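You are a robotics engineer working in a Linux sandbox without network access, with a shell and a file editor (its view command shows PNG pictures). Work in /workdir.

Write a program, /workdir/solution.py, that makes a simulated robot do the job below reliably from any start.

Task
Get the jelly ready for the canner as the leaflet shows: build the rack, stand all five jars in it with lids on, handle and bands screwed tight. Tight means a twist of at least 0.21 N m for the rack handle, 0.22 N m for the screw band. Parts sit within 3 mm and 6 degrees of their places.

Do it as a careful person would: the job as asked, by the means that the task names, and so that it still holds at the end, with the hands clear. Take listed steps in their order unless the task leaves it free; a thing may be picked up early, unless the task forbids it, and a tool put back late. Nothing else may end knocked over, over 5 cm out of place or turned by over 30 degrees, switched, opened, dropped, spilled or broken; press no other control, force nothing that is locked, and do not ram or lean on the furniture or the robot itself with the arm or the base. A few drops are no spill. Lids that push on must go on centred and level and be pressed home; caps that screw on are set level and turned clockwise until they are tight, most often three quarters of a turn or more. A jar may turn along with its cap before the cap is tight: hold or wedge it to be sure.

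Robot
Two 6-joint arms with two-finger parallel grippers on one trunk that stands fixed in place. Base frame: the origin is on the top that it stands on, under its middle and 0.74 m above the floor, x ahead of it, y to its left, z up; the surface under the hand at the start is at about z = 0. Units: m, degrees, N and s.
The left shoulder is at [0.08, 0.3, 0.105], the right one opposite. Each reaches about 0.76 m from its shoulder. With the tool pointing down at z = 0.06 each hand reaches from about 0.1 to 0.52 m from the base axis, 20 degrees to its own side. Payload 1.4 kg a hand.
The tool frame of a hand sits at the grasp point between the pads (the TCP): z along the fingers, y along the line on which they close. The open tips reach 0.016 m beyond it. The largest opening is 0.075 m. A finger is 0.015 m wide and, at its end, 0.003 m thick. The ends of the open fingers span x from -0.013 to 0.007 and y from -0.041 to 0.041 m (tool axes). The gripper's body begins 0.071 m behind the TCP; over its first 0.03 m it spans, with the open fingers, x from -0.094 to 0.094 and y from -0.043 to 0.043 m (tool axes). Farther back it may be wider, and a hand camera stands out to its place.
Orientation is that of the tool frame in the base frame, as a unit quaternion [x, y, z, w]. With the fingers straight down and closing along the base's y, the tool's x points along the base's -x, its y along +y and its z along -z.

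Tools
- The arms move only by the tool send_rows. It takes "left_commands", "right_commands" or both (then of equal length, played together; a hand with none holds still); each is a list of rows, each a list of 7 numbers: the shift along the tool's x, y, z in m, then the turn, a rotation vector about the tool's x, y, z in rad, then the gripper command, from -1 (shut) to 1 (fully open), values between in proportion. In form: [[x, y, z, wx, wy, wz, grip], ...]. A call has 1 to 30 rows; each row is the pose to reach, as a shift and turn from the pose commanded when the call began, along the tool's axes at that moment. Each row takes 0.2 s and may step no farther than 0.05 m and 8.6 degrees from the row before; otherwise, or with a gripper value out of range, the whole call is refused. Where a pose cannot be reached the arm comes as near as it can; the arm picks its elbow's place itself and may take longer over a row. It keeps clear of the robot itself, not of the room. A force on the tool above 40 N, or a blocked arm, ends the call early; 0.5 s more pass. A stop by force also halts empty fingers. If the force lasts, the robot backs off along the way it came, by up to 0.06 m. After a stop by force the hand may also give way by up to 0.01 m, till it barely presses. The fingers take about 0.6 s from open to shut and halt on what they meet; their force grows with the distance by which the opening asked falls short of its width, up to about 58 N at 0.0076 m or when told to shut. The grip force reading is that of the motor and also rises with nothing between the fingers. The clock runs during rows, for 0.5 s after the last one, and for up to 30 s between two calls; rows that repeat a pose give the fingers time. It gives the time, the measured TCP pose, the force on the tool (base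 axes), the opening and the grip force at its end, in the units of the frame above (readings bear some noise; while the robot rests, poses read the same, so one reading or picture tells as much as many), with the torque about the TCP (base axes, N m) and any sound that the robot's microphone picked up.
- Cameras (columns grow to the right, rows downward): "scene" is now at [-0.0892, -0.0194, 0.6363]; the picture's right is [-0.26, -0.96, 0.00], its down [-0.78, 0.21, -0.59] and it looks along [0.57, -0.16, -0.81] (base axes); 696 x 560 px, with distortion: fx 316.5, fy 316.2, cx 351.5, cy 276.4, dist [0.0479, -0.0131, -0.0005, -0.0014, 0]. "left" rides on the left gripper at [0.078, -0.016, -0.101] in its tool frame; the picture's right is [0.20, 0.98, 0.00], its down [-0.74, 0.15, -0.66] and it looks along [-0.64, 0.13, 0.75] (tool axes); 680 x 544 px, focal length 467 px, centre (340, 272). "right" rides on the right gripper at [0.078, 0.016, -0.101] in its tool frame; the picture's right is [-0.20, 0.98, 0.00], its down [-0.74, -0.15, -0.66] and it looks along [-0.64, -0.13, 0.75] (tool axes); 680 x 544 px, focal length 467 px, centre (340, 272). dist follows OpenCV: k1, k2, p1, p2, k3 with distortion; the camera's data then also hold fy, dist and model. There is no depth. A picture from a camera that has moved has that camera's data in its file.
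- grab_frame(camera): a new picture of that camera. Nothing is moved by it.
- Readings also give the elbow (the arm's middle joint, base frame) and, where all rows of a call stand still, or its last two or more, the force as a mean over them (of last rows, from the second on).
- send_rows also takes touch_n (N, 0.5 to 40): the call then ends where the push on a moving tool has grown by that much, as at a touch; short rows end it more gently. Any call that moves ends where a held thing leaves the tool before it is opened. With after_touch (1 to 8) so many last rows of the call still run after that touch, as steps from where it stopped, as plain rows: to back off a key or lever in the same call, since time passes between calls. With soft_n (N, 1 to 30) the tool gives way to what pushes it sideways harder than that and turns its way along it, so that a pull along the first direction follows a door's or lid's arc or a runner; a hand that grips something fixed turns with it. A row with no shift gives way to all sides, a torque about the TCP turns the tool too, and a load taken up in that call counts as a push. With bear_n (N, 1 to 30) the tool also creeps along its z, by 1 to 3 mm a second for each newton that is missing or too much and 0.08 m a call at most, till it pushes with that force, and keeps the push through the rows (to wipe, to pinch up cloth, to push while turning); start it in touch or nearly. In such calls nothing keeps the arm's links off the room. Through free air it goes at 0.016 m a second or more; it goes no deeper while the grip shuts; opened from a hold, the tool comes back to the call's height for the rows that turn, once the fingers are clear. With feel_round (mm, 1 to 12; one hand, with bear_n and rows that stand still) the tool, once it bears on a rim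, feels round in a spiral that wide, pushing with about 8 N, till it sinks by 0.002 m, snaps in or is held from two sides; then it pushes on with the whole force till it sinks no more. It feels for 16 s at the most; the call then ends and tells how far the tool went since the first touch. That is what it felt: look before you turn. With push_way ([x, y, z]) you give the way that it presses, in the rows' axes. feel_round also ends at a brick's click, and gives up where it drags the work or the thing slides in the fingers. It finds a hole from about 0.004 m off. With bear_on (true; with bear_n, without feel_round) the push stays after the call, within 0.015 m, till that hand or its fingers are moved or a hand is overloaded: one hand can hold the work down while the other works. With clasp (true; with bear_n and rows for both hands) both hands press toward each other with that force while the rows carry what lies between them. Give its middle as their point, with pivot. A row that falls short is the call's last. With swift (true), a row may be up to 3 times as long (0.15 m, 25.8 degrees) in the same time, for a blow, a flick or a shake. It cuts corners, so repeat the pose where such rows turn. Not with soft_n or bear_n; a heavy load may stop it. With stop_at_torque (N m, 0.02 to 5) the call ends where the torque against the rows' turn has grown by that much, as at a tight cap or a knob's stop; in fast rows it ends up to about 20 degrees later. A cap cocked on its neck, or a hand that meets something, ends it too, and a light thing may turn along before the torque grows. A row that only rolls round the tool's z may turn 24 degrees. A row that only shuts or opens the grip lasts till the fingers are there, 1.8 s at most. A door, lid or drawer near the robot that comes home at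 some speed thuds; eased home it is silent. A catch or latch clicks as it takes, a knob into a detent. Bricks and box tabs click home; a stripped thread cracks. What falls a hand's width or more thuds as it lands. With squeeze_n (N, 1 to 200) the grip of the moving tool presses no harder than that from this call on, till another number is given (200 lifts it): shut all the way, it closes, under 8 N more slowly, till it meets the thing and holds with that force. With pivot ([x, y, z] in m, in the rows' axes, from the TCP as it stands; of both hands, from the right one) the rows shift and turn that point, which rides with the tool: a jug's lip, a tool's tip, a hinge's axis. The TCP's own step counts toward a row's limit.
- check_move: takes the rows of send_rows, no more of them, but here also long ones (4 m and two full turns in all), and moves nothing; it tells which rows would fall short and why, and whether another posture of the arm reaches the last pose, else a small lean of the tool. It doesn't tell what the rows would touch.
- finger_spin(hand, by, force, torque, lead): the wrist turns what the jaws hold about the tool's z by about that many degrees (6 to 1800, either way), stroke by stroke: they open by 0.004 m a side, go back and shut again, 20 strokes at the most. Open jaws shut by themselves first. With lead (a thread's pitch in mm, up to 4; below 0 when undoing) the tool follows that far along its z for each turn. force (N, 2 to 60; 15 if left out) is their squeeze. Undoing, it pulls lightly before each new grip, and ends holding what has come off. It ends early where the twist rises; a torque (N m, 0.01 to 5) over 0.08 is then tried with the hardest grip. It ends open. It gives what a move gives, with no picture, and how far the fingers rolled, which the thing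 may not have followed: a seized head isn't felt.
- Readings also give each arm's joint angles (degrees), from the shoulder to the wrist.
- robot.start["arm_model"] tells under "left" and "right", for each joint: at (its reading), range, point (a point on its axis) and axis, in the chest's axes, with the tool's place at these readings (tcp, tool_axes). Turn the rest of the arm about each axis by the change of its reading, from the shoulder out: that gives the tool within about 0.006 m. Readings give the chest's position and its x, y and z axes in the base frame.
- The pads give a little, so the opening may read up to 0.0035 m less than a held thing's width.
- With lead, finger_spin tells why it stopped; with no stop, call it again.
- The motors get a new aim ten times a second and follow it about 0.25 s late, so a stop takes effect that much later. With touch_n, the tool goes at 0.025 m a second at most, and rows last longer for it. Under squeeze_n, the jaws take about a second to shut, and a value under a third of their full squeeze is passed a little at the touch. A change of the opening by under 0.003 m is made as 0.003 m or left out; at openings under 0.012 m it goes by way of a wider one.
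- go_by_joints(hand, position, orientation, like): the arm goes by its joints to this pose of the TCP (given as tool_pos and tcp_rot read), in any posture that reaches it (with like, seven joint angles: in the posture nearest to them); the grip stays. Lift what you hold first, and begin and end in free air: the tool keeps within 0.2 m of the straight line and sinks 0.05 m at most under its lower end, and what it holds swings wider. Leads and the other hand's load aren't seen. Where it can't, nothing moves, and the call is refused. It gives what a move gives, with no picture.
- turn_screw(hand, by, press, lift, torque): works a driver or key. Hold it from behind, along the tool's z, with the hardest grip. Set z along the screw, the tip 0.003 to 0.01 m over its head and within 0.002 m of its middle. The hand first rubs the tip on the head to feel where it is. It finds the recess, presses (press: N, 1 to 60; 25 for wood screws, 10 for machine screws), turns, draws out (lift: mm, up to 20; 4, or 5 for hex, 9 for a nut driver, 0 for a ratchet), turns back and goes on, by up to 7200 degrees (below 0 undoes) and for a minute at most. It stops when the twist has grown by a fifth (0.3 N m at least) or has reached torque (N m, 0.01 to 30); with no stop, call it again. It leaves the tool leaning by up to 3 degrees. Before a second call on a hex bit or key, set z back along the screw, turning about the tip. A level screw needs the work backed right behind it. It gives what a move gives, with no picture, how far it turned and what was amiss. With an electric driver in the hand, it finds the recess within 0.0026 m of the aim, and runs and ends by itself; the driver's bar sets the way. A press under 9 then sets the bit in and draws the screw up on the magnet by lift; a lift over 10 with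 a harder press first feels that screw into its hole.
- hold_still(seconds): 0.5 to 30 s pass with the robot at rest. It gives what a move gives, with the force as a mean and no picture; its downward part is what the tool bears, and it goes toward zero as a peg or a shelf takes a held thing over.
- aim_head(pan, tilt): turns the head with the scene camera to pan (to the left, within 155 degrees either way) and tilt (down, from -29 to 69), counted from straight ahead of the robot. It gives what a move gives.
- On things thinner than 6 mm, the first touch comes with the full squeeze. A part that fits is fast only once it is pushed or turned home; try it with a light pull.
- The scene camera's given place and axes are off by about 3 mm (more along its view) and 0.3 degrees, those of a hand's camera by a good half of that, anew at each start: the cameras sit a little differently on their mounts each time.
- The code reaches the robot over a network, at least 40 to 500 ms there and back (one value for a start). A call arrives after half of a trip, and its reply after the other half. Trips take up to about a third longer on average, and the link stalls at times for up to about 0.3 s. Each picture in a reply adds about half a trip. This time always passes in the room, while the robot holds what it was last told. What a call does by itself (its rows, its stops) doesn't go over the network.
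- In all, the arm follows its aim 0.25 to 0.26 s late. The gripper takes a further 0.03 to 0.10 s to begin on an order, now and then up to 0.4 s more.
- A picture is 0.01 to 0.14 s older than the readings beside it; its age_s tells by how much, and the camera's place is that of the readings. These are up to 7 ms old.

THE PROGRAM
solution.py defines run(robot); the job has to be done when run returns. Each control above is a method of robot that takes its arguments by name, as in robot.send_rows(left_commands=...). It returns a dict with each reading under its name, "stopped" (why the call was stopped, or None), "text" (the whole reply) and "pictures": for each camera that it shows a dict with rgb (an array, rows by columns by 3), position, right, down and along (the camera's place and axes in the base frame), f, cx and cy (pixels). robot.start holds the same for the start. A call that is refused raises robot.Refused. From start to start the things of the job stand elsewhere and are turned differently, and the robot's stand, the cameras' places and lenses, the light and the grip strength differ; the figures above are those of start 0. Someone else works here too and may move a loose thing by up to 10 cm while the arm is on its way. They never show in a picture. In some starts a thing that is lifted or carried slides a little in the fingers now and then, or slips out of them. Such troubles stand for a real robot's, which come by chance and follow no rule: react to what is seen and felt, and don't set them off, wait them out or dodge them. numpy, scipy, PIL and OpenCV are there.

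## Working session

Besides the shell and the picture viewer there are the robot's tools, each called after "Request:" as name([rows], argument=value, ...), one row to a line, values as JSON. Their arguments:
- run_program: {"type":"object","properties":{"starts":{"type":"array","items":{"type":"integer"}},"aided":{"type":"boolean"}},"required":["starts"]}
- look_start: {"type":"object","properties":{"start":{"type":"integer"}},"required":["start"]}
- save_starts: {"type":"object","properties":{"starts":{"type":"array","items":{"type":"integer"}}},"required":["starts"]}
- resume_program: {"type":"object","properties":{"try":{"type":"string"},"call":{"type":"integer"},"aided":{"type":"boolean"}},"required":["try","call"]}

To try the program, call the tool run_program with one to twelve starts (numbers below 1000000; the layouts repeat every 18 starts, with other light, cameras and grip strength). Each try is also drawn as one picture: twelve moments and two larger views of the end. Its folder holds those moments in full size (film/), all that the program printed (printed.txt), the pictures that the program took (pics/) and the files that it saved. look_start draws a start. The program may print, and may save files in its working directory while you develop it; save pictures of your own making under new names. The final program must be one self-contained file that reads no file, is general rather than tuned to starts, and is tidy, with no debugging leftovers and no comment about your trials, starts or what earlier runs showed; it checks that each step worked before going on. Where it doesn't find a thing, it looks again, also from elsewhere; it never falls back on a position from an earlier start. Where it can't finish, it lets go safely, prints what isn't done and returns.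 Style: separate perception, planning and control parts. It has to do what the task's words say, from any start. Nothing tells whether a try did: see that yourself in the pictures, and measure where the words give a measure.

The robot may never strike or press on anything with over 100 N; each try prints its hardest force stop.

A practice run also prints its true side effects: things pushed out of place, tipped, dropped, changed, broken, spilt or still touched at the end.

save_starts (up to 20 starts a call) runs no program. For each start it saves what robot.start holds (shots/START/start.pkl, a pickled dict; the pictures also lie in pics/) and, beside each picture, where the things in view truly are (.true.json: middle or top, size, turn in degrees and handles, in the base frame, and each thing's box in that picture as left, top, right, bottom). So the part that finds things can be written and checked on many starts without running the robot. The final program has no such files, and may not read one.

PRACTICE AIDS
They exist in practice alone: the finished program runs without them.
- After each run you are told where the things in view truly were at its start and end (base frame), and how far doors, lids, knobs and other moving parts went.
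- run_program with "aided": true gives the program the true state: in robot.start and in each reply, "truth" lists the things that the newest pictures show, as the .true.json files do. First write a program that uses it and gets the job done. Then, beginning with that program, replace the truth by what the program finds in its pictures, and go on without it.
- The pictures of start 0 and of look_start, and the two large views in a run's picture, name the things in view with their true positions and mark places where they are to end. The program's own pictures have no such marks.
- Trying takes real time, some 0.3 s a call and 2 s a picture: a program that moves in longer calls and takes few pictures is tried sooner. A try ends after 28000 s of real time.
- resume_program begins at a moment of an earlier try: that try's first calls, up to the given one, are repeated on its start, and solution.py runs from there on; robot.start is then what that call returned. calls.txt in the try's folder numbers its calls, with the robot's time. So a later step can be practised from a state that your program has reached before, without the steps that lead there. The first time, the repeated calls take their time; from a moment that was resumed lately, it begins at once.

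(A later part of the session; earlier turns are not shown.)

```bash
cd /workdir/dev; ls . src; wc src/*.py; cat src/00_head.py src/10_kin.py src/20_view.py
```

```text
.:
a2.py
a3.py
a4.py
ana.py
build.sh
cal5.py
cal6.py
common.py
crop.py
dry.py
e1.py
e2.py
e3.py
e4.py
e5.py
e6.py
exp_base.py
fing.py
fitkin.py
geo.py
kin.py
lib.py
mont.py
scenes.py
spy.py
src
sv1.py
t1.py
t10.py
t10_.py
t11.py
t11_.py
t12.py
t12_.py
t13.py
t13_.py
t14.py
t14_.py
t15.py
t15_.py
t16.py
t16_.py
t2.py
t2_.py
t3.py
t3_.py
t4.py
t4_.py
t5.py
t5_.py
t6.py
t6_.py
t7.py
t7_.py
t8.py
t8_.py
t9.py
t9_.py
tb.py
tc.py
watch.py

src:
00_head.py
10_kin.py
20_view.py
21_fit.py
22_hand.py
23_parts.py
24_survey.py
25_world.py
26_close.py
30_room.py
31_plan.py
40_arm.py
41_hand.py
50_job.py
    15     40    320 src/00_head.py
   157    644   4930 src/10_kin.py
   183    969   8783 src/20_view.py
   203   1246   9909 src/21_fit.py
    38    290   2083 src/22_hand.py
   134    978   7122 src/23_parts.py
   104    662   5737 src/24_survey.py
   168   1161   9601 src/25_world.py
   129    849   6572 src/26_close.py
   186   1198   9745 src/30_room.py
   264   1756  14142 src/31_plan.py
   243   1374  11581 src/40_arm.py
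   250   1392  12636 src/41_hand.py
   286   1192  12725 src/50_job.py
  2360  13751 115886 total
import copy
import heapq
import itertools
from dataclasses import dataclass, replace
from functools import cache
from operator import itemgetter

import cv2
import numpy as np
from scipy.optimize import least_squares
from scipy.spatial import cKDTree
from scipy.spatial.transform import Rotation

first = itemgetter(0)

# ---------------------------------------------------------------------------
# Geometry and the arms' kinematics
# ---------------------------------------------------------------------------

UP = np.array([0.0, 0.0, 1.0])
SIDES = ('left', 'right')
BASES = {'left': np.array([0.06, 0.3, 0.0]), 'right': np.array([0.06, -0.3, 0.0])}
TOOL_DOWN = np.diag([-1.0, 1.0, -1.0])
JOINT_AXES = np.array([[0, 0, 1], [0, 1, 0], [0, 1, 0], [0, 1, 0], [-1, 0, 0], [0, 0, -1]], float)
JOINT_POINTS = np.array([[0, 0, 0], [0.02, 0, 0.105], [0.02, 0, 0.369],
                         [0.265, 0, 0.429], [0.265, 0, 0.355], [0.265, 0, 0.355]])
FULL_OPENING = 0.075
HOME_TCP = np.array([0.221, 0, 0.1887])
JOINT_LOW = np.radians([-148, -88, -55, -178, -88, -118])
JOINT_HIGH = np.radians([148, 118, 85, -2, 88, 118])
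LINK_MASSES = ((1, 1.47, (0.02, 0, 0.24)), (2, 1.0, (0.14, 0, 0.42)), (3, 0.47, (0.29, 0, 0.39)),
               (4, 0.4, (0.265, 0, 0.34)), (5, 0.75, (0.255, 0, 0.28)))


def opposite(side):
    return SIDES[side == 'left']


def unit(v):
    return np.asarray(v, float) / np.linalg.norm(v)


def distance(a, b):
    """The distance between two points as seen from above."""
    return np.hypot(a[0] - b[0], a[1] - b[1])


def wrap(angle):
    return (angle + np.pi) % (2 * np.pi) - np.pi


def bearing(v):
    return np.arctan2(v[1], v[0])


def heading(angle):
    return np.array([np.cos(angle), np.sin(angle), 0.0])


def rot(vector):
    return cv2.Rodrigues(np.asarray(vector, float))[0]


def rotvec(matrix):
    return Rotation.from_matrix(matrix).as_rotvec()


def pose(turn=None, place=(0, 0, 0)):
    matrix = np.eye(4)
    if turn is not None:
        matrix[:3, :3] = turn
    matrix[:3, 3] = place
    return matrix


def inverse(frame):
    return pose(frame[:3, :3].T, -frame[:3, :3].T @ frame[:3, 3])


def apply(frame, points):
    return np.asarray(points, float) @ frame[:3, :3].T + frame[:3, 3]


def shifted(frame, shift):
    return pose(frame[:3, :3], frame[:3, 3] + shift)


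def nudge(six):
    return pose(rot(six[3:6]), six[:3])


def gap(a, b):
    """Shift and turn, in base axes, that take frame a to frame b."""
    return np.r_[b[:3, 3] - a[:3, 3], rotvec(b[:3, :3] @ a[:3, :3].T)]


def blend(a, b, part):
    step = gap(a, b) * part
    return pose(rot(step[3:]) @ a[:3, :3], a[:3, 3] + step[:3])


def nearest_rotation(columns):
    u, _, v = np.linalg.svd(np.column_stack(columns))
    return u @ v


def link_frames(side, q):
    frame, frames = pose(place=BASES[side]), []
    for axis, point, angle in zip(JOINT_AXES, JOINT_POINTS, q):
        turn = rot(axis * angle)
        frame = frame @ pose(turn, point - turn @ point)
        frames.append(frame)
    return frames


def forward(side, q):
    return link_frames(side, q)[-1] @ pose(TOOL_DOWN, HOME_TCP)


def joint_lines(frames):
    axes = np.array([f[:3, :3] @ axis for f, axis in zip(frames, JOINT_AXES)])
    points = np.array([apply(f, point) for f, point in zip(frames, JOINT_POINTS)])
    return axes, points


def jacobian(side, q):
    frames = link_frames(side, q)
    axes, points = joint_lines(frames)
    return np.vstack([np.cross(axes, apply(frames[-1], HOME_TCP) - points).T, axes.T])


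def gravity_torques(q):
    frames = link_frames('left', q)
    axes, points = joint_lines(frames)
    torques = np.zeros(6)
    for link, mass, centre in LINK_MASSES:
        arm = apply(frames[link], centre) - points
        torques[:link + 1] += 9.81 * mass * (axes[:, 1] * arm[:, 0] - axes[:, 0] * arm[:, 1])[:link + 1]
    return torques


def solve_joints(side, tool):
    """The joint angles that give this tool pose, or None beyond the arm's length."""
    wrist = apply(tool, (-0.044, 0, -0.1663)) - BASES[side]
    swing = bearing(wrist)
    m = rot((0, 0, -swing)) @ tool[:3, :3] @ TOOL_DOWN
    pitch = np.arctan2(m[0, 2], m[2, 2])
    out = np.hypot(wrist[0], wrist[1]) + 0.074 * np.sin(pitch) - 0.02
    high = wrist[2] + 0.074 * np.cos(pitch) - 0.105
    upper, fore = 0.264, np.hypot(0.245, 0.06)
    cosine = (out ** 2 + high ** 2 - upper ** 2 - fore ** 2) / (2 * upper * fore)
    if abs(cosine) > 1:
        return None
    bend = np.arccos(cosine)
    shoulder = np.arctan2(out, high) - np.arctan2(fore * np.sin(bend), upper + fore * cosine)
    elbow = bend - np.arctan2(0.245, 0.06)
    return np.array([swing, shoulder, elbow, pitch - shoulder - elbow,
                     np.arcsin(np.clip(m[1, 2], -1, 1)), -np.arctan2(m[1, 0], m[1, 1])])


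def tool_pose(place, yaw, lean=0.0):
    """Fingers down with the camera looking along yaw, then tipped that way by lean."""
    return pose(rot((0, 0, yaw)) @ rot((0, -lean, 0)) @ TOOL_DOWN, place)


def camera_mount(side):
    s = 1 if side == 'right' else -1
    turn = nearest_rotation([(-0.203 * s, 0.9792, 0), (-0.7385, -0.1535 * s, -0.6567),
                             (-0.643, -0.133 * s, 0.7542)])
    return pose(turn, (0.0778, 0.0161 * s, -0.1013))


# ---------------------------------------------------------------------------
# Perception: pictures and the rack plate
# ---------------------------------------------------------------------------

PLATE_RADIUS, PLATE_TOP = 0.104, 0.006
PLATE_HOLES = np.array([radius * heading(2 * np.pi * k / count)
                        for radius, count in ((0.028, 10), (0.048, 15), (0.068, 20), (0.088, 25))
                        for k in range(count)])


class View:
    """An undistorted picture with its camera's pose and the part of it that the robot hides."""

    def __init__(self, picture, frame=None):
        self.rgb = np.ascontiguousarray(picture['rgb'])
        self.focal = picture['f']
        self.centre = np.array([picture['cx'], picture['cy']]) - 0.5
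        self.matrix = np.array([[self.focal, 0, self.centre[0]], [0, self.focal, self.centre[1]], [0, 0, 1]])
        self.hidden = np.zeros(self.rgb.shape[:2], np.uint8)
        if 'dist' in picture:
            lens = self.matrix.copy()
            lens[1, 1] = picture['fy']
            self.rgb, shown = (cv2.undistort(image, lens, np.array(picture['dist'], float), None, self.matrix)
                               for image in (self.rgb, 255 - self.hidden))
            self.hidden = cv2.dilate((shown < 255).view(np.uint8), np.ones((5, 5)))
        self.told = pose(nearest_rotation([picture[k] for k in ('right', 'down', 'along')]), picture['position'])
        self.frame = self.told if frame is None else frame
        self.tensor = None

    @property
    def eye(self):
        return self.frame[:3, 3]

    def slopes(self):
        """The colour structure tensor (xx, xy, yy) of the picture's log tones."""
        if self.tensor is None:
            tone = np.log(cv2.GaussianBlur(self.rgb.astype(np.float32), (0, 0), 0.7) + 30)
            du, dv = (cv2.Sobel(tone, cv2.CV_32F, *order) / 4 for order in ((1, 0), (0, 1)))
            self.tensor = np.dstack([(du * du).sum(2), (du * dv).sum(2), (dv * dv).sum(2)])
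        return self.tensor

    def project(self, points):
        local = (np.asarray(points, float) - self.eye) @ self.frame[:3, :3]
        return local[..., :2] / np.maximum(local[..., 2:], 1e-3) * self.focal + self.centre

    def rays(self, pixels):
        flat = (np.asarray(pixels, float) - self.centre) / self.focal
        return np.concatenate([flat, np.ones(flat.shape[:-1] + (1,))], -1) @ self.frame[:3, :3].T

    def on_level(self, pixels, height):
        rays = self.rays(pixels)
        return self.eye + rays * (height - self.eye[2]) / np.minimum(rays[..., 2:], -1e-3)

    def shows(self, pixels, border=3):
        rows, columns = self.hidden.shape
        u, v = pixels[..., 0], pixels[..., 1]
        inside = (u > border) & (v > border) & (u < columns - 1 - border) & (v < rows - 1 - border)
        return inside & (self.hidden[np.where(inside, v, 0).astype(int), np.where(inside, u, 0).astype(int)] == 0)

    def hide(self, corners, spare=3):
        """Masks the outline of a convex body."""
        ahead = corners[(corners - self.eye) @ self.frame[:3, 2] > 0.004]
        if len(ahead) > 2:
            hull = cv2.convexHull(np.clip(self.project(ahead), -9000, 9000).round().astype(np.int32))
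            cv2.fillConvexPoly(self.hidden, hull, 1)
            cv2.polylines(self.hidden, [hull], True, 1, 2 * spare + 1)


def sample(image, pixels):
    grid = np.asarray(pixels, np.float32).reshape(-1, pixels.shape[-2], 2)
    values = cv2.remap(image, grid, None, cv2.INTER_LINEAR, borderMode=cv2.BORDER_REPLICATE)
    return values.reshape(pixels.shape[:-1] + image.shape[2:])


def dark_spots(view):
    """Centres of small dark grey ellipses, in pixels."""
    grey = cv2.GaussianBlur(view.rgb.astype(np.float32).mean(2), (0, 0), 0.8)
    ground = cv2.morphologyEx(grey, cv2.MORPH_CLOSE, cv2.getStructuringElement(cv2.MORPH_ELLIPSE, (31, 31)))
    count, labels, boxes, centres = cv2.connectedComponentsWithStats((grey < 0.8 * ground).astype(np.uint8))
    spots = []
    for label in range(1, count):
        left, top, wide, high, area = boxes[label]
        if not 14 < area < 700:
            continue
        patch = labels[top:top + high, left:left + wide] == label
        thin, long = np.linalg.eigvalsh(np.cov(np.nonzero(patch)))
        colour = view.rgb[top:top + high, left:left + wide][patch].mean(0)
        if long < 8 * thin and area > 3.8 * np.pi * np.sqrt(thin * long) and np.ptp(colour) < 0.3 * colour.max():
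            spots.append(centres[label])
    spots = np.reshape(spots, (-1, 2))
    return spots[view.shows(spots, 8)]


def grow_hole_match(seen, placed, seed):
    """Extends a match of two holes to all seen ones. Returns which fit, and their holes."""
    holes = cKDTree(PLATE_HOLES[:, :2])
    for reach in (0.04, 0.06, 0.09, 0.3, 0.3):
        miss, index = holes.query(placed)
        use = (miss < 0.004) & (np.linalg.norm(seen - seen[seed], axis=1) < reach)
        if use.sum() < 6:
            return np.zeros(len(seen), bool), index
        if reach < 0.05:
            spread = np.c_[seen, np.ones(len(seen))]
            placed = spread @ np.linalg.lstsq(spread[use], PLATE_HOLES[index[use], :2], rcond=None)[0]
        elif (mapping := cv2.findHomography(seen[use], PLATE_HOLES[index[use], :2])[0]) is not None:
            placed = cv2.perspectiveTransform(seen[None], mapping)[0]
    miss, index = holes.query(placed)
    return miss < 0.0008, index


def match_holes(seen):
    """Pairs spots, given on the plate's level, with the hole pattern."""
    near, holes = cKDTree(seen), cKDTree(PLATE_HOLES[:, :2])
    spots, pattern = seen @ (1, 1j), PLATE_HOLES[:, :2] @ (1, 1j)
    one_fifth = np.flatnonzero((np.angle(pattern) + 0.01) % (2 * np.pi) < 0.4 * np.pi)
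    best = np.zeros(len(seen), bool), None
    for a in np.argsort(near.query(seen, 7)[0].sum(1))[:4]:
        b = near.query(seen[a], 2)[1][1]
        for i in one_fifth:
            for j in holes.query(PLATE_HOLES[i, :2], 7)[1][1:]:
                scale = (pattern[j] - pattern[i]) / (spots[b] - spots[a])
                if 0.75 < abs(scale) < 1.3:
                    placed = (spots - spots[a]) * scale + pattern[i]
                    match = grow_hole_match(seen, np.c_[placed.real, placed.imag], a)
                    best = max(best, match, key=lambda m: m[0].sum())
        if best[0].sum() > 0.8 * len(seen):
            break
    return best


def sight_plate(view, middle):
    """The plate's pose in the camera's frame and the number of holes seen, or None."""
    spots = dark_spots(view)
    seen = view.on_level(spots, PLATE_TOP)[:, :2]
    near = np.linalg.norm(seen - middle[:2], axis=1) < 0.15
    if near.sum() < 16:
        return None
    fits, index = match_holes(seen[near])
    if fits.sum() < max(16, 0.55 * near.sum()):
        return None
    holes, spots = PLATE_HOLES[index[fits]], spots[near][fits]
    _, turn, place = cv2.solvePnP(holes, spots, view.matrix, None, flags=cv2.SOLVEPNP_IPPE)
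    turn, place = cv2.solvePnPRefineLM(holes, spots, view.matrix, None, turn, place)
    return pose(rot(turn.ravel()), place.ravel()), int(fits.sum())


def plate_pose(values):
    return pose(rot((0, 0, values[2])), (values[0], values[1], PLATE_TOP))


def plate_error(plate, seen):
    """How far a sighting is off the plate's pose; the hole pattern repeats every fifth of a turn."""
    turn = np.round(bearing((inverse(plate) @ seen)[:3, 0]) / (0.4 * np.pi)) * 0.4 * np.pi
    return gap(plate @ pose(rot((0, 0, turn))), seen)


def calibrate(sightings, mounts):
    """Fits both arms' models and the plate's pose to sightings of the plate.

    Returns the models, the plate's pose and each sighting's remaining error in m."""
    size = len(ArmModel.SPREAD)
    torques = [gravity_torques(s['read']) for s in sightings]

    def seen_plate(models, s, torque):
        model = models[s['side']]
        return forward(s['side'], model.true_joints(s['read'], s['ways'], torque)) @ model.mount @ s['plate']

    def unpack(x):
        return {side: ArmModel(side, mounts[side], x[k * size:(k + 1) * size]) for k, side in enumerate(SIDES)}, plate_pose(x[-3:])

    def errors(x):
        models, plate = unpack(x)
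        return np.array([plate_error(plate, seen_plate(models, s, t)) for s, t in zip(sightings, torques)])

    def residuals(x):
        return np.r_[(errors(x) / np.repeat([0.0004, 0.002], 3)).ravel(), x[:-3] / np.tile(ArmModel.SPREAD, 2)]

    first = seen_plate({side: ArmModel(side, mounts[side]) for side in SIDES}, sightings[0], torques[0])
    start = np.r_[np.zeros(2 * size), first[:2, 3], bearing(first[:3, 0])]
    x = least_squares(residuals, start, x_scale=np.r_[np.tile(ArmModel.SPREAD, 2), 0.01, 0.01, 0.04], max_nfev=8).x
    return *unpack(x), np.linalg.norm(errors(x)[:, :3], axis=1)
```

```bash
cd /workdir/dev; cat src/21_fit.py src/22_hand.py src/23_parts.py
```

```text
# ---------------------------------------------------------------------------
# Perception: fitting a part's outline to a picture
# ---------------------------------------------------------------------------

EDGE_LEVEL = 0.12    # change of tone over two pixels that counts as half an edge


def ring(count):
    """Outward directions and tangents round a level circle."""
    angles = (np.arange(count) + 0.5) * 2 * np.pi / count
    out = np.c_[np.cos(angles), np.sin(angles), np.zeros(count)]
    return out, np.cross(UP, out)


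def along_line(a, b, count):
    a, b = np.asarray(a, float), np.asarray(b, float)
    return a + (np.arange(count)[:, None] + 0.5) / count * (b - a), np.tile(unit(b - a), (count, 1))


class Lines:
    """A shape whose outline is the same straight edges from every side: (from, to, number of points)."""

    middle = np.zeros(3)

    def __init__(self, edges):
        self.traced = tuple(map(np.vstack, zip(*(along_line(*edge) for edge in edges))))

    def outline(self, eye):
        return self.traced


class Turned:
    """A part that is round about its z, with its origin in its foot. Sizes are (radius, height) in mm."""

    def __init__(self, solid, rims, walls=()):
        self.rims = np.reshape(rims, (-1, 2)) / 1000
        self.walls = np.reshape(walls, (-1, 2, 2)) / 1000
        self.middle = np.mean(solid, 0) * (0, 0.001) @ [[0, 0, 0], UP]
        section = np.zeros((520, 160), np.uint8)
        both_halves = [(20 + 4 * (r if r > 0 else -5), 20 + 4 * z) for r, z in solid]
        cv2.fillPoly(section, [np.round(both_halves).astype(np.int32)], 1)
        self.section = cv2.erode(section, np.ones((3, 3), np.uint8))

    def contains(self, points):
        column = np.minimum(20.5 + 4000 * np.hypot(points[..., 0], points[..., 1]), 159).astype(int)
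        return self.section[np.clip(20.5 + 4000 * points[..., 2], 0, 519).astype(int), column]

    def blocks(self, points, eye):
        """Whether the part itself stands between these points and the eye."""
        way = (eye - points) / np.linalg.norm(eye - points, axis=1, keepdims=True)
        return self.contains(points[:, None] + way[:, None] * np.geomspace(0.0008, 0.12, 60)[:, None]).any(1)

    def edges(self, eye):
        pieces = []
        for radius, height in self.rims:
            out, tangent = ring(int(14 + 1500 * radius))
            pieces.append((out * radius + height * UP, tangent))
        for (r0, z0), (r1, z1) in self.walls:
            cosine = (r0 + (r1 - r0) / (z1 - z0) * (eye[2] - z0)) / max(np.hypot(eye[0], eye[1]), 1e-6)
            for turn in (-1, 1) if abs(cosine) < 1 else ():
                out = heading(bearing(eye) + turn * np.arccos(cosine))
                pieces.append(along_line(out * r0 + z0 * UP, out * r1 + z1 * UP, int(2 + 400 * abs(z1 - z0))))
        return pieces

    def outline(self, eye):
        """Points on the edges that show from the eye, and the edges' directions there."""
        points, tangents = map(np.vstack, zip(*self.edges(eye)))
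        shown = ~self.blocks(points, eye)
        return points[shown], tangents[shown]


class Wheel(Turned):
    """A hub with wire rings round it."""

    def __init__(self, hub, ring_middles, ring_radius, wire_radius):
        super().__init__(*hub)
        self.ring_middles, self.ring_radius, self.wire_radius = ring_middles, ring_radius, wire_radius

    def edges(self, eye):
        pieces = super().edges(eye)
        out, tangent = ring(24)
        for middle in self.ring_middles:
            wire = middle + out * self.ring_radius
            across = np.cross(tangent, eye - wire)
            across *= self.wire_radius / np.linalg.norm(across, axis=1, keepdims=True)
            pieces += [(wire + across, tangent), (wire - across, tangent)]
        return pieces


class Group:
    """Parts, each a shape and a pose, as one shape. Others may stand in the way without counting to it."""

    middle = np.zeros(3)

    def __init__(self, members, screens=()):
        self.members, self.screens = list(members), list(screens)

    def outline(self, eye):
        pieces = []
        for member in self.members:
            shape, frame = member
            points, tangents = shape.outline(apply(inverse(frame), eye))
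            points, tangents = apply(frame, points), tangents @ frame[:3, :3].T
            for other in self.members + self.screens:
                if other is not member and len(points):
                    shown = ~other[0].blocks(apply(inverse(other[1]), points), apply(inverse(other[1]), eye))
                    points, tangents = points[shown], tangents[shown]
            pieces.append((points, tangents))
        return tuple(map(np.vstack, zip(*pieces)))


def trace(view, shape, frame):
    """The outline of a shape where the picture shows it: base-frame points, pixels and pixel normals."""
    points, tangents = shape.outline(apply(inverse(frame), view.eye))
    points, tangents = apply(frame, points), tangents @ frame[:3, :3].T
    pixels = view.project(points)
    way = view.project(points + 1e-4 * tangents) - pixels
    normals = way[:, ::-1] * (1, -1) / np.maximum(np.linalg.norm(way, axis=1, keepdims=True), 1e-9)
    shown = view.shows(pixels)
    return points[shown], pixels[shown], normals[shown]


def edge_strength(view, pixels, normals):
    """How plainly an edge runs through each pixel across its normal, from 0 to 1."""
    xx, xy, yy = np.moveaxis(sample(view.slopes(), pixels), -1, 0)
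    across = np.abs(xx * normals[..., 0] ** 2 + 2 * xy * normals[..., 0] * normals[..., 1] + yy * normals[..., 1] ** 2)
    plain = np.maximum(np.sqrt(across) - np.sqrt(np.abs(xx + yy - across)), 0)
    return plain / (plain + EDGE_LEVEL)


def nearest_edges(view, pixels, normals, reach):
    """For each pixel, the distance along its normal to the likeliest edge, and that edge's strength."""
    steps = np.arange(-np.ceil(2 * reach) - 1, np.ceil(2 * reach) + 2) / 2
    line = pixels[:, None] + normals[:, None] * steps[:, None]
    sideways = normals[:, None, ::-1] * (1.3, -1.3)
    strength = sum(edge_strength(view, line + k * sideways, normals[:, None]) for k in (-1, 0, 1)) / 3
    before, peak, after = strength[:, :-2], strength[:, 1:-1], strength[:, 2:]
    merit = np.where((peak > before) & (peak >= after), peak, 0) * np.exp(-(steps[1:-1] / reach) ** 2)
    best = np.arange(len(pixels)), merit.argmax(1)
    bend = np.minimum(before[best] - 2 * peak[best] + after[best], -1e-6)
    distance = steps[1:-1][best[1]] + np.clip(0.25 * (before[best] - after[best]) / bend, -0.25, 0.25)
    return distance, np.where(merit[best] > 0, peak[best], 0)


def best_shifts(view, pixels, normals, reach, count):
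    """The shifts of an outline in the picture, within reach, that lay it on most edges."""
    steps = np.arange(-reach, reach + 1, 1.5)
    shifts = np.stack(np.meshgrid(steps, steps), -1).reshape(-1, 2)
    thin = slice(None, None, len(pixels) // 120 + 1)
    score = edge_strength(view, shifts[:, None] + pixels[thin], normals[thin]).mean(1).reshape(len(steps), -1)
    score = cv2.GaussianBlur(score.astype(np.float32), (0, 0), 0.8)
    peaks = np.flatnonzero(score == cv2.dilate(score, np.ones((5, 5), np.uint8)))
    return shifts[peaks[np.argsort(-score.ravel()[peaks])[:count]]]


def settle_outline(view, shape, frame, guess, spread, axes, reaches):
    """Draws the outline onto the nearest edges, held near the guess by the spread of each motion."""
    to_base = np.kron(np.eye(2), axes)
    for reach in reaches:
        points, pixels, normals = trace(view, shape, frame)
        if len(points) < 12:
            break
        distance, strength = nearest_edges(view, pixels, normals, reach)
        pivot, held = apply(frame, shape.middle), apply(guess, shape.middle)
        slope = np.stack([np.sum((view.project(points + 1e-5 * a) - pixels) * normals, 1) for a in np.eye(3)], 1) * 1e5
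        rates = np.c_[slope, np.cross(points - pivot, slope)] @ to_base * spread
        strayed = np.r_[pivot - held, gap(guess, frame)[3:]] @ to_base / spread
        step = np.zeros(6)
        for _ in range(5):
            weight = 0.3 * strength / (1 + ((distance - rates @ step) / (0.3 * reach)) ** 2) ** 2
            step = np.linalg.solve((rates.T * weight) @ rates + np.eye(6), (rates.T * weight) @ distance - strayed)
        step = to_base @ (step * spread)
        frame = pose(rot(step[3:]), pivot + step[:3]) @ shifted(frame, -pivot)
    return frame


def support(view, shape, frame):
    """How well the picture bears out this pose, from 0 to 1, and how many outline points show."""
    _, pixels, normals = trace(view, shape, frame)
    if len(pixels) < 12:
        return 0.0, len(pixels)
    distance, strength = nearest_edges(view, pixels, normals, 2)
    return float(np.mean(np.minimum(strength / 0.4, 1) * np.exp(-(distance / 1.2) ** 2))), len(pixels)


def fit_outline(view, shape, guesses, spread, search, axes=np.eye(3)):
    """The pose, within `search` m of one of the guesses, that fits the picture best, and its support."""
    best = guesses[0], 0.0
    for guess in guesses:
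        points, pixels, normals = trace(view, shape, guess)
        if len(points) < 12:
            continue
        middle = apply(guess, shape.middle)
        scale = view.focal / ((middle - view.eye) @ view.frame[:3, 2])
        wide = axes * np.asarray(spread[:3]) ** 2 @ axes.T
        rates = np.stack([view.project(middle + 1e-4 * a) - view.project(middle) for a in np.eye(3)], 1) * 1e4
        for shift in best_shifts(view, pixels, normals, min(search * scale, 70), 3):
            start = shifted(guess, wide @ rates.T @ np.linalg.solve(rates @ wide @ rates.T, shift))
            frame = settle_outline(view, shape, start, guess, np.asarray(spread), axes, (5, 4, 3, 2.5, 2, 2))
            best = max(best, (frame, support(view, shape, frame)[0]), key=lambda found: found[1])
    return best


# ---------------------------------------------------------------------------
# Perception: the hand in its own camera
# ---------------------------------------------------------------------------

# The hand's build in tool axes, in mm. A finger's y counts outward from its pad.
FINGER_EDGE = np.array([(9.8, 30.7, -50.7), (6, 7.4, -12.1), (5.8, 2.6, 15.8), (5.3, 0, 15.4),
                        (-5.4, 0.1, 15.4), (-17.9, 0.1, 1.5), (-49.2, 2.2, -33.2)]) / 1000
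FINGER_LEVELS = np.array([(15.5, -5.5, 5.7, 2.6), (1.5, -18, 6, 6.5), (-12, -30, 6.3, 10.5), (-33, -50, 7, 17),
                          (-45, -68, 7, 21), (-50, -91, 7, 23), (-66, -91, 7, 23)]) / 1000    # z, x from, x to, thickness
PALM = np.array([(x, y, z) for x in (-94, 6) for y in (-43, 43) for z in (-62, -86)]) / 1000


def finger_slices(width):
    """For each finger, its cross sections from tip to root as four corners each."""
    return np.array([[[(x, sign * (width / 2 + y), z) for x, y in ((low, 0), (high, 0), (high, thick), (low, thick))]
                      for z, low, high, thick in FINGER_LEVELS] for sign in (-1, 1)])


def hide_hand(view, tool, width):
    for finger in finger_slices(width):
        for piece in zip(finger, finger[1:]):
            view.hide(apply(tool, np.vstack(piece)))
    view.hide(apply(tool, PALM * (1, 1.8, 1)))


def find_mount(side, views):
    """Where a hand's camera truly sits, from the open fingers in pictures with differing backgrounds."""
    mount = camera_mount(side)
    view = copy.copy(views[0])
    view.frame, view.hidden = mount, np.zeros_like(view.hidden)
    view.tensor = np.median([other.slopes() for other in views], 0)
    guesses = [pose(place=mount[:3, 2] * depth) for depth in (-0.004, 0, 0.004)]
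    fingers = [(FINGER_EDGE + (0, FULL_OPENING / 2, 0)) * (1, sign, 1) for sign in (-1, 1)]
    edges = Lines(edge for corners in fingers for edge in zip(corners, corners[1:], (12, 14, 3, 6, 10, 12)))
    frame, fit = fit_outline(view, edges, guesses, np.full(6, 0.003), 0.005)
    return inverse(frame) @ mount if fit > 0.55 else None


# ---------------------------------------------------------------------------
# The parts
# ---------------------------------------------------------------------------

LEANS = (-30, -20, -10, 0, 10, 20, 30, 40)
STEEP_LEANS = (-90, -75, -60, -52, -45, -38, 45, 52, 60, 75, 90)
CROSS_LEANS = (-120, -105, -90, -75, -60, 75, 90, 105, 120)


@dataclass(frozen=True)
class Grip:
    """A way to hold a part between the pads."""

    height: float           # of the gripped spot over the part's foot
    width: float
    depth: float = 0.008    # how far beyond the TCP that spot lies
    squeeze: float = 25
    leans: tuple = LEANS    # angles in degrees that the hand may make with the part's axis
    play: float = 0.016     # how much wider the fingers open to pass it

    @property
    def opening(self):
        return self.width + self.play


@dataclass(eq=False)
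class Kind:
    """What is known of a sort of part. Heights count from its foot."""

    name: str
    shape: Turned
    hull: list              # cylinders (radius, from, to) that enclose it
    marks: list             # spots (colour, point, size) by which it shows from afar
    least: tuple            # how well those marks and its outline have to show
    rests: list             # poses in which it may lie on a level top
    seat: float             # height of its foot in the finished rack
    entry: float            # height of its foot where it begins to go into that seat
    grips: list             # the first is the one by which it is put there
    count: int = 1
    folds: int = 36         # turns about its z that leave it the same
    weight: float = 0.1
    tilt: float = 0.45      # how far it may be tipped on its way
    seat_leans: tuple = (-30, 40)    # how far the hand may lean, in degrees, and still see it go in


def lying(middle, height, headings):
    """Poses on the side, with the point `middle` of the axis over the origin at that height."""
    return [pose(rot(UP * np.radians(angle)) @ rot((0, np.pi / 2, 0)), height * UP) @ pose(place=-middle * UP)
            for angle in headings]


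RINGS = [0.0658 * heading(0.4 * np.pi * k) for k in range(5)]
STUD_TOP, PUCK_TOP, BAND_ON_JAR = 0.053, 0.017, 0.0513
JAR_BODY = [(0, 3.4), (23.2, 3.4), (23.2, 40.6), (17.45, 47.7)]
JAR_RIMS = [(23.2, 3.4), (23.2, 40.6), (26, 2.2)]
JAR_WALLS = [[(23.2, 3.4), (23.2, 40.6)], [(26, 1), (26, 40.6)], [(23.2, 40.6), (17.45, 47.7)]]
LIDDED_JAR = Turned(JAR_BODY + [(17.45, 62), (22, 62), (22, 63.3), (0, 63.3)],
                    JAR_RIMS + [(22, 62), (22, 63.3), (8, 63.3)], JAR_WALLS)
GLASS = Turned(JAR_BODY + [(0, 47.7)], JAR_RIMS, JAR_WALLS)
PLATE = Turned([(0, 0), (30, 0), (30, 6), (0, 6)], [(104, 6)])

SPACER = Kind(
    'spacer', Turned([(4.35, 0), (10, 0), (10, 26), (4.35, 26)],
                     [(9.3, 26), (5.05, 26), (10, 0.75), (5.05, 0)], [[(10, 1), (10, 25)]]),
    hull=[(0.01, 0, 0.026)], marks=[('steel', z * UP, 0.005) for z in (0.007, 0.019)], least=(0.25, 0.3),
    rests=[pose()] + lying(0.013, 0.01, range(0, 180, 30)), seat=0.006, entry=STUD_TOP,
    grips=[Grip(0.019, 0.02, squeeze=20, leans=LEANS + STEEP_LEANS)])
DIVIDER = Kind(
    'divider', Wheel(([(4.6, 0), (13, 0), (13, 14), (4.6, 14)], [(12.3, 14), (4.6, 14)], [[(13, 3), (13, 13)]]),
                     [middle + 0.0019 * UP for middle in RINGS], 0.02945, 0.0016),
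    hull=[(0.097, 0, 0.0035), (0.013, 0, 0.014)],
    marks=[('steel', middle + 0.0295 * out, 0.002) for middle in RINGS for out in ring(8)[0]], least=(0.025, 0.42),
    rests=[pose(rot(UP * np.radians(angle))) for angle in range(0, 72, 4)], seat=0.032, entry=STUD_TOP, folds=5,
    grips=[Grip(0.009, 0.025, 0.0115, 40)], weight=0.5)
HANDLE = Kind(
    'handle', Turned([(0, 0), (8.15, 0), (8.15, 10), (4.95, 14), (4.95, 86.3), (11, 86.3), (15.8, 90.4),
                      (15.8, 107.6), (11, 111.7), (0, 111.7)], [(8.15, 0), (15.8, 90.4), (15.8, 107.6), (11, 111.7)],
                     [[(8.15, 0), (8.15, 10)], [(4.95, 14), (4.95, 86.3)], [(15.8, 90.4), (15.8, 107.6)]]),
    hull=[(0.008, 0, 0.086), (0.016, 0.086, 0.112)],
    marks=[('knob', 0.099 * UP, 0.008)] + [('steel', z * UP, 0.003) for z in np.arange(0.005, 0.08, 0.014)],
    least=(0.08, 0.52), rests=[pose()] + lying(0.099, 0.014, range(0, 360, 6)), seat=0.046, entry=STUD_TOP,
    grips=[Grip(0.099, 0.0316, 0.003, 40, (15,) + LEANS + STEEP_LEANS)]
    + [Grip(height, 0.01, 0.011, 40, CROSS_LEANS, 0.012) for height in (0.055, 0.03)],
    weight=0.5, seat_leans=(-60, 20))
JAR = Kind(
    'jar', Turned(JAR_BODY + [(17.45, 53.6), (0, 53.6)], JAR_RIMS + [(17.45, 53.6), (20.8, 61), (17.6, 61)], JAR_WALLS),
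    hull=[(0.026, 0, 0.047), (0.022, 0.047, 0.062)], marks=[('jelly', 0.012 * UP, 0.012)] + [('red', z * UP, 0.012) for z in (0.005, 0.025, 0.05)],
    least=(0.25, 0.25), rests=[pose()], seat=0.006, entry=0.036, count=5, grips=[Grip(0.055, 0.042)], weight=1.3, tilt=0.2)
LID = Kind(
    'lid', Turned([(0, 0), (22, 0), (22, 1.3), (0, 1.3)], [(22, 1.3), (22, 0), (8, 1.3)]),
    hull=[(0.022, 0, 0.002)], marks=[('steel', np.zeros(3), 0.012)], least=(0.3, 0.6),
    rests=[pose(place=0.011 * UP)], seat=0.068, entry=0.07, count=5,
    grips=[Grip(0.0005, 0.044, 0.0115, 8)])
BAND = Kind(
    'band', Turned([(22.4, 0), (24.6, 0), (24.5, 12.8), (23.85, 13.5), (17.1, 13.5), (17.1, 12.5), (22.4, 12.5)],
                   [(23.85, 13.5), (17.1, 13.5), (24.6, 0.1), (24.25, 2.35), (22.4, 0)], [[(24.55, 3), (24.55, 12)]]),
    hull=[(0.0246, 0, 0.0135)], marks=[('gold', 0.021 * out + 0.012 * UP, 0.004) for out in ring(10)[0]],
    least=(0.08, 0.45), rests=[pose()], seat=0.062, entry=0.0693, count=5,
    grips=[Grip(0.008, 0.0495, 0.009)])
SEALED_JAR = replace(
    JAR, shape=Turned(JAR_BODY + [(17.45, 51.3), (24.6, 51.3), (24.5, 64.1), (23.85, 64.8), (0, 64.8)],
                      JAR_RIMS + [(23.85, 64.8), (17.1, 64.8), (24.6, 51.4), (24.25, 53.65)],
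                      JAR_WALLS + [[(24.55, 54.3), (24.55, 63.3)]]),
    hull=[(0.026, 0, 0.065)], grips=[Grip(BAND_ON_JAR + 0.008, 0.0495, 0.009, 60)], weight=1.4, tilt=0.45)
GLASS_GRIP = Grip(0.016, 0.052, 0.004, 60, play=0.023)
KINDS = (SPACER, DIVIDER, HANDLE, JAR, LID, BAND)    # in the leaflet's order


def hull_points(kind, frame):
    return apply(frame, np.vstack([ring(int(8 + 500 * radius))[0] * radius + z * UP for radius, low, high in kind.hull
                                   for z in np.linspace(low, high, int((high - low) / 0.012) + 2)]))


@dataclass(eq=False)
class Part:
    kind: Kind
    frame: np.ndarray
    sure: bool = False    # seen from close by, or set down by a hand

    @property
    def middle(self):
        return apply(self.frame, self.kind.hull[-1][2] / 2 * UP)

    @property
    def upright(self):
        return abs(self.frame[2, 2]) > 0.7

    def columns(self):
        """The room that it takes, as columns for a map of heights."""
        slope = np.hypot(*self.frame[:2, 2])
        ends = [(apply(self.frame, [low * UP, high * UP]), radius) for radius, low, high in self.kind.hull]
        return [(axis, radius, axis[:, 2].max() + radius * slope) for axis, radius in ends]
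```

```bash
cd /workdir/dev; cat src/24_survey.py src/25_world.py
```

```text
# ---------------------------------------------------------------------------
# Perception: the table as the head camera shows it
# ---------------------------------------------------------------------------

# Log ratios of red and of blue to green, counted from those of the table's wood.
COLOURS = {'wood': (0.02, 0), 'mat': (-0.51, 0.16), 'steel': (-0.29, 0.36), 'jelly': (0.18, 0.3),
           'knob': (0.72, 0.28), 'gold': (-0.14, -0.25), 'cloth': (-0.8, 0.45)}
MAT_TOP = 0.008
MAT_CORNERS = np.array([(-0.15, -0.136, 0), (0.15, -0.136, 0), (0.15, 0.136, 0), (-0.15, 0.136, 0)])
LEAFLET_CORNERS = np.array([(0.13, 0.209, 0.22), (0, 0.209, 0.003), (0, -0.209, 0.003), (0.13, -0.209, 0.22)])
MAT = Lines((MAT_CORNERS[k - 1], MAT_CORNERS[k], 40) for k in range(4))
LEAFLET = Lines((LEAFLET_CORNERS[k], LEAFLET_CORNERS[k + 1], 40) for k in range(3))
LEVEL = np.array([0.01, 0.01, 1e-4, 1e-4, 1e-4, 0.04])    # spread of a thing that can only slide and turn


class Overview:
    """A picture from the head, redrawn as plans of the table: one for each colour and height."""

    CELL = 0.0025
    GRID = np.stack(np.meshgrid(np.arange(-0.04, 0.72, CELL), np.arange(-0.85, 0.85, CELL), [0.0], indexing='ij'),
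                    -1)[:, :, 0]

    def __init__(self, view):
        self.view = view
        tones = np.log(cv2.GaussianBlur(view.rgb.astype(np.float32), (0, 0), 0.6) + 4)
        chroma = tones[..., [0, 2]] - tones[..., 1:2]
        pixels = view.project(self.GRID[:240:4, 140:-140:4])
        table = sample(chroma, pixels)[view.shows(pixels)]
        wood = table[(table[:, 0] > 0.15) & (table[:, 1] < -0.15)]
        chroma -= np.median(wood, 0) if len(wood) > 20 else (0.3, -0.42)
        likeness = np.array([np.exp(-np.sum((chroma - c) ** 2, -1) / 0.03) for c in COLOURS.values()], np.float32)
        self.shares = dict(zip(COLOURS, likeness / (likeness.sum(0) + 1e-3)))
        self.shares['red'] = self.shares['jelly'] + self.shares['knob']
        self.pixels = cache(lambda height: view.project(self.GRID + height * UP))

    def plan(self, colour, height, unseen=0.0):
        """How much of a colour shows at each spot of that height."""
        pixels = self.pixels(round(height, 3))
        return np.where(self.view.shows(pixels), sample(self.shares[colour], pixels), np.float32(unseen))

    def patch(self, colour, height, length, width, ahead=0.0):
        """A colour's mean share in a rectangle round each spot, or round a spot that lies farther ahead."""
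        mean = cv2.blur(self.plan(colour, height, unseen=0.4), (round(width / self.CELL), round(length / self.CELL)))
        return np.roll(mean, -round(ahead / self.CELL), 0)

    def peaks(self, score, apart, count):
        """The cells of the highest scores that are not too near each other."""
        size = 2 * round(apart / self.CELL) + 1
        cells = np.argwhere((score == cv2.dilate(score, np.ones((size, size), np.uint8))) & (score > 0.01))
        return [tuple(cell) for cell in cells[np.argsort(-score[tuple(cells.T)])[:count]]]

    def best_fits(self, shape, score, height, count):
        fits = [fit_outline(self.view, shape, [pose(place=self.GRID[cell] + height * UP)], LEVEL, 0.01)
                for cell in self.peaks(score, 0.08, count)]
        return [frame for frame, fit in sorted(fits, key=lambda found: -found[1]) if fit > 0.35]

    def find_mats(self):
        score = self.patch('mat', MAT_TOP, 0.3, 0.27) - self.patch('mat', MAT_TOP, 0.34, 0.31)
        return self.best_fits(MAT, score * (score > 0.06), MAT_TOP, 2)

    def find_leaflet(self):
        score = (self.patch('steel', 0.017, 0.02, 0.42, 0.01) - self.patch('steel', 0, 0.02, 0.42, -0.01)
                 - 0.6 * self.patch('steel', 0.017, 0.02, 0.48, 0.01))
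        score[-20:] = 0
        return self.best_fits(LEAFLET, score, 0, 1)

    def find_plate(self):
        score = self.patch('steel', PLATE_TOP, 0.17, 0.17) - 1.3 * self.patch('steel', PLATE_TOP, 0.27, 0.27)
        return self.best_fits(PLATE, score, 0, 3)[:1]

    def candidates(self, kind, zone, count):
        """Poses within the zone at which a kind's marks show best, each with how well they do."""
        @cache
        def contrast(colour, height, size):
            plan = self.plan(colour, height)
            near, far = (cv2.GaussianBlur(plan, (0, 0), sigma / self.CELL) for sigma in (0.7 * size, 2.5 * size))
            return near - 1.2 * far

        def score(rest):
            by_colour = {}
            for colour, point, size in kind.marks:
                x, y, z = apply(rest, point)
                by_colour.setdefault(colour, []).append(np.roll(
                    contrast(colour, round(z + MAT_TOP / 2, 3), size), (-round(x / self.CELL), -round(y / self.CELL)), (0, 1)))
            means = np.maximum([np.mean(plans, 0) for plans in by_colour.values()], 0)
            return means.prod(0) ** (1 / len(means)) * zone

        scores = np.array([score(rest) for rest in kind.rests])
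        best = scores.max(0)
        return [(shifted(kind.rests[scores[:, row, column].argmax()], self.GRID[row, column]), best[row, column])
                for row, column in self.peaks(best, 0.03, count)]


def hide_robot(view, arms):
    """Masks the mast, the arms and the plates that they stand on."""
    view.hide(tube_points((0, 0, -0.02), (0, 0, 0.06), 0.06))
    view.hide(tube_points((0, 0, 0), (-0.12, 0, 0.45), 0.028))
    for arm in arms:
        view.hide(BASES[arm.side] + box_points((-0.04, -0.105, 0), (0.04, 0.105, 0.01), 1))
        for link, points in zip(link_frames(arm.side, arm.q), (COLUMN, UPPER_ARM, FOREARM, WRIST)):
            view.hide(apply(link, points))
        view.hide(apply(arm.tool, hand_points(arm.side, FULL_OPENING)))


# ---------------------------------------------------------------------------
# Perception: what is known of the table
# ---------------------------------------------------------------------------

class World:
    """The furniture, the rack with what has been put into it, and the loose parts."""

    def __init__(self):
        self.mats, self.leaflet, self.rack = [], None, None
        self.cloth, self.pucks, self.loose, self.ghosts = [], [], [], []
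        self.placed = {}    # the poses, in the rack's frame, of parts by their kind and place
        self.tight = set()
        self.lifted = None    # the place whose sealed jar is out of the rack

    def seat(self, kind, place):
        """Where a part belongs, in the rack's frame. Lids and bands belong on their jar, wherever that stands."""
        if kind in (LID, BAND):
            spot = self.placed[JAR, place][:3, 3]
        else:
            spot = apply(self.placed[DIVIDER, 0], RINGS[place]) if kind.count > 1 else np.zeros(3)
        return pose(place=spot * (1, 1, 0) + kind.seat * UP)

    def open_places(self, kind):
        """The places that lack a part of this kind and are ready for it."""
        below = KINDS[KINDS.index(kind) - 1]
        ready = {SPACER: [0], JAR: range(5) if (HANDLE, 0) in self.tight else []}.get(
            kind, [place for placed, place in self.placed if placed is below])
        return [place for place in ready if (kind, place) not in self.placed and place != self.lifted]

    def wanted(self, kind):
        return kind.count - sum(placed is kind for placed, _ in self.placed)

    def missing(self, kind):
        return self.wanted(kind) > sum(part.kind is kind for part in self.loose)

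    def undone(self):
        parts = [f'{self.wanted(kind)} of {kind.count} {kind.name}s not in the rack' for kind in KINDS if self.wanted(kind)]
        return (parts + [f'a {kind.name} not tight' for kind, place in self.placed
                         if kind in (HANDLE, BAND) and (kind, place) not in self.tight]
                + ['a jar not back in its ring'] * (self.lifted is not None))

    def take(self, part):
        if part in self.loose:
            self.loose.remove(part)
            if part.kind is LID and all(distance(part.middle, puck) > 0.03 for puck in self.pucks):
                self.pucks.append(part.frame[:3, 3])

    def lift(self, place):
        self.lifted = place

    def put(self, kind, place):
        if kind is SEALED_JAR:
            self.lifted = None
        for each in (JAR, LID, BAND) if kind is SEALED_JAR else (kind,):
            self.placed[each, place] = self.seat(each, place)

    def lose(self, part):
        """Notes that a part is not where it seemed to be."""
        if part in self.loose:
            self.loose.remove(part)
            self.ghosts.append(part)

    def doubt(self, kind):
        """Forgets the loose parts of a kind, so that they are looked for anew."""
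        self.loose = [part for part in self.loose if part.kind is not kind]

    def racked(self, skip=None):
        """The parts in the rack, but for a jar that is out of it and those in the place to be skipped."""
        return [Part(kind, self.rack @ frame) for (kind, place), frame in self.placed.items()
                if kind.count == 1 or place not in (skip, self.lifted)]

    def inside_mat(self, point):
        """How far a point lies inside the edge of a mat; below 0 outside them."""
        return max(np.min(MAT_CORNERS[2, :2] - np.abs(apply(inverse(mat), point)[:2])) for mat in self.mats)

    def ground(self, point, radius=0.0):
        """The height of what a thing of this radius stands on."""
        return MAT_TOP * (self.inside_mat(point) > -radius)

    def beside_mats(self):
        """The strips outside the mats, which hold baskets and trays, with their heights."""
        strips = []
        for mat, sign in zip(sorted(self.mats, key=lambda mat: mat[1, 3]), (-1, 1)):
            corners = mat[:3, 3] + [(x, sign * y, 0) for x, y in ((-0.15, 0.174), (0.17, 0.174), (0.17, 0.4), (-0.15, 0.4))]
            full = any(abs(outline[:, 1].mean() - corners[:, 1].mean()) < 0.15 for outline in self.cloth)
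            strips.append((corners, 0.012 * full, 0.085 if full else 0.055))
        return strips

    def columns(self, without=None, skip=None):
        """All that an arm has to keep clear of, each as a ground outline, a radius round it and a height."""
        columns = [(np.zeros(3), 0.06, 0.05), (np.zeros(3), 0.035, 0.7), (self.rack[:3, 3], PLATE_RADIUS, PLATE_TOP),
                   (self.rack[:3, 3], 0.004, STUD_TOP), *self.beside_mats()]
        for base in BASES.values():
            columns += [(base, 0.052, 0.14), (base + MAT_CORNERS * (0.25, 0.75, 0), 0, 0.008)]
        for part in np.linspace(0, 1, 24):
            edge = apply(self.leaflet, LEAFLET_CORNERS[1:3] + 1.5 * part * (LEAFLET_CORNERS[0] - LEAFLET_CORNERS[1]))
            columns.append((edge, 0.005, edge[0, 2] + 0.01))
        columns += [(apply(mat, MAT_CORNERS), 0, MAT_TOP) for mat in self.mats]
        columns += [(outline, 0, 0.105) for outline in self.cloth] + [(puck, 0.012, PUCK_TOP) for puck in self.pucks]
        parts = [part for part in self.loose + self.racked(skip) if without not in (part, part.kind)]
        return columns + [column for part in parts for column in part.columns()]

    def find_furniture(self, view):
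        """Finds the mats, the leaflet and the rack plate. Returns whether all are known."""
        overview = Overview(view)
        if len(mats := overview.find_mats()) == 2:
            self.mats = mats
            cloth = cv2.morphologyEx((overview.plan('cloth', 0.08) > 0.7).view(np.uint8), cv2.MORPH_OPEN, np.ones((7, 7)))
            outlines = cv2.findContours(cloth * self.zone(0.34), cv2.RETR_EXTERNAL, cv2.CHAIN_APPROX_SIMPLE)[0]
            self.cloth = [Overview.GRID[tuple(cv2.convexHull(outline)[:, 0].T[::-1])] for outline in outlines]
        self.leaflet = next(iter(overview.find_leaflet()), self.leaflet)
        self.rack = next(iter(overview.find_plate()), self.rack)
        return len(self.mats) == 2 and self.leaflet is not None and self.rack is not None

    def zone(self, beyond):
        """The cells of an overview that lie at most so far to the side of the mats' middles."""
        sides = [mat[1, 3] for mat in self.mats]
        x, y = Overview.GRID[..., 0], Overview.GRID[..., 1]
        return (y > min(sides) - beyond) & (y < max(sides) + beyond) & (x < self.mats[0][0, 3] + 0.33)

    def open_zone(self):
        """The cells of an overview where a loose part may lie."""
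        zone = self.zone(0.24).view(np.uint8)
        behind_leaflet = apply(self.leaflet, np.vstack([LEAFLET_CORNERS[1:3], LEAFLET_CORNERS[[3, 0]] * (2, 1.3, 0)]))
        for corners in [behind_leaflet] + [corners + MAT_CORNERS * (0.2, 0, 0) + (0.03, 0, 0) for corners, _, _ in self.beside_mats()]:
            cells = (corners - Overview.GRID[0, 0])[:, 1::-1] / Overview.CELL
            cv2.fillConvexPoly(zone, cells.round().astype(np.int32), 0)
        return zone

    def update(self, view):
        """Checks the loose parts against a picture and adds missing ones."""
        overview, zone = Overview(view), self.open_zone()
        for part in self.racked():
            view.hide(hull_points(part.kind, part.frame), 2)
        for kind in (JAR, BAND, HANDLE, DIVIDER, LID, SPACER):
            if kind is DIVIDER:
                view.hide(apply(self.rack, ring(20)[0] * PLATE_RADIUS + PLATE_TOP * UP), 1)
                view.hide(apply(self.leaflet, LEAFLET_CORNERS + np.outer((0.04, 0.008, -0.008, -0.04), (0, 1, 0))), 1)
            if self.wanted(kind):
                self.update_kind(overview, zone, kind, self.wanted(kind))
            for part in self.loose:
                if part.kind is kind:
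                    view.hide(hull_points(kind, part.frame), 2)

    def update_kind(self, overview, zone, kind, wanted):
        view = overview.view
        spots = [(Part(kind, shifted(frame, self.ground(frame[:3, 3]) * UP)), colour)
                 for frame, colour in overview.candidates(kind, zone, wanted + 4) if colour > kind.least[0]]
        known = [part for part in self.loose if part.kind is kind]
        kept = [part for part in known if part.sure or any(distance(part.middle, spot.middle) < 0.02 for spot, _ in spots)
                or view.shows(view.project(hull_points(kind, part.frame))).mean() < 0.8]
        spots = [(spot, colour) for spot, colour in spots
                 if all(distance(spot.middle, ghost.middle) > 0.015 for ghost in self.ghosts if ghost.kind is kind)]
        found = []
        for spot, colour in spots if len(kept) < wanted else ():
            spot.frame, fit = fit_outline(view, kind.shape, [spot.frame], (0.008, 0.008, 0.003, 0.08, 0.08, 0.1), 0.012)
            if fit > kind.least[1]:
                if spot.upright and kind is not HANDLE:
                    height = kind.rests[0][2, 3] + self.ground(spot.middle, 0.8 * min(kind.hull[0][0], 0.03))
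                    spot.frame = pose(rot(UP * bearing(spot.frame[:3, 0])), view.on_level(view.project(spot.frame[:3, 3]), height))
                found.append((fit * colour, spot))
        for _, spot in sorted(found, key=lambda entry: -entry[0]):
            if len(kept) < wanted and all(distance(spot.middle, other.middle) > 0.03 for other in kept):
                kept.append(spot)
        unseen = [part for part in known if part not in kept][:wanted - len(kept)]
        self.loose = [part for part in self.loose if part.kind is not kind] + kept + unseen
```

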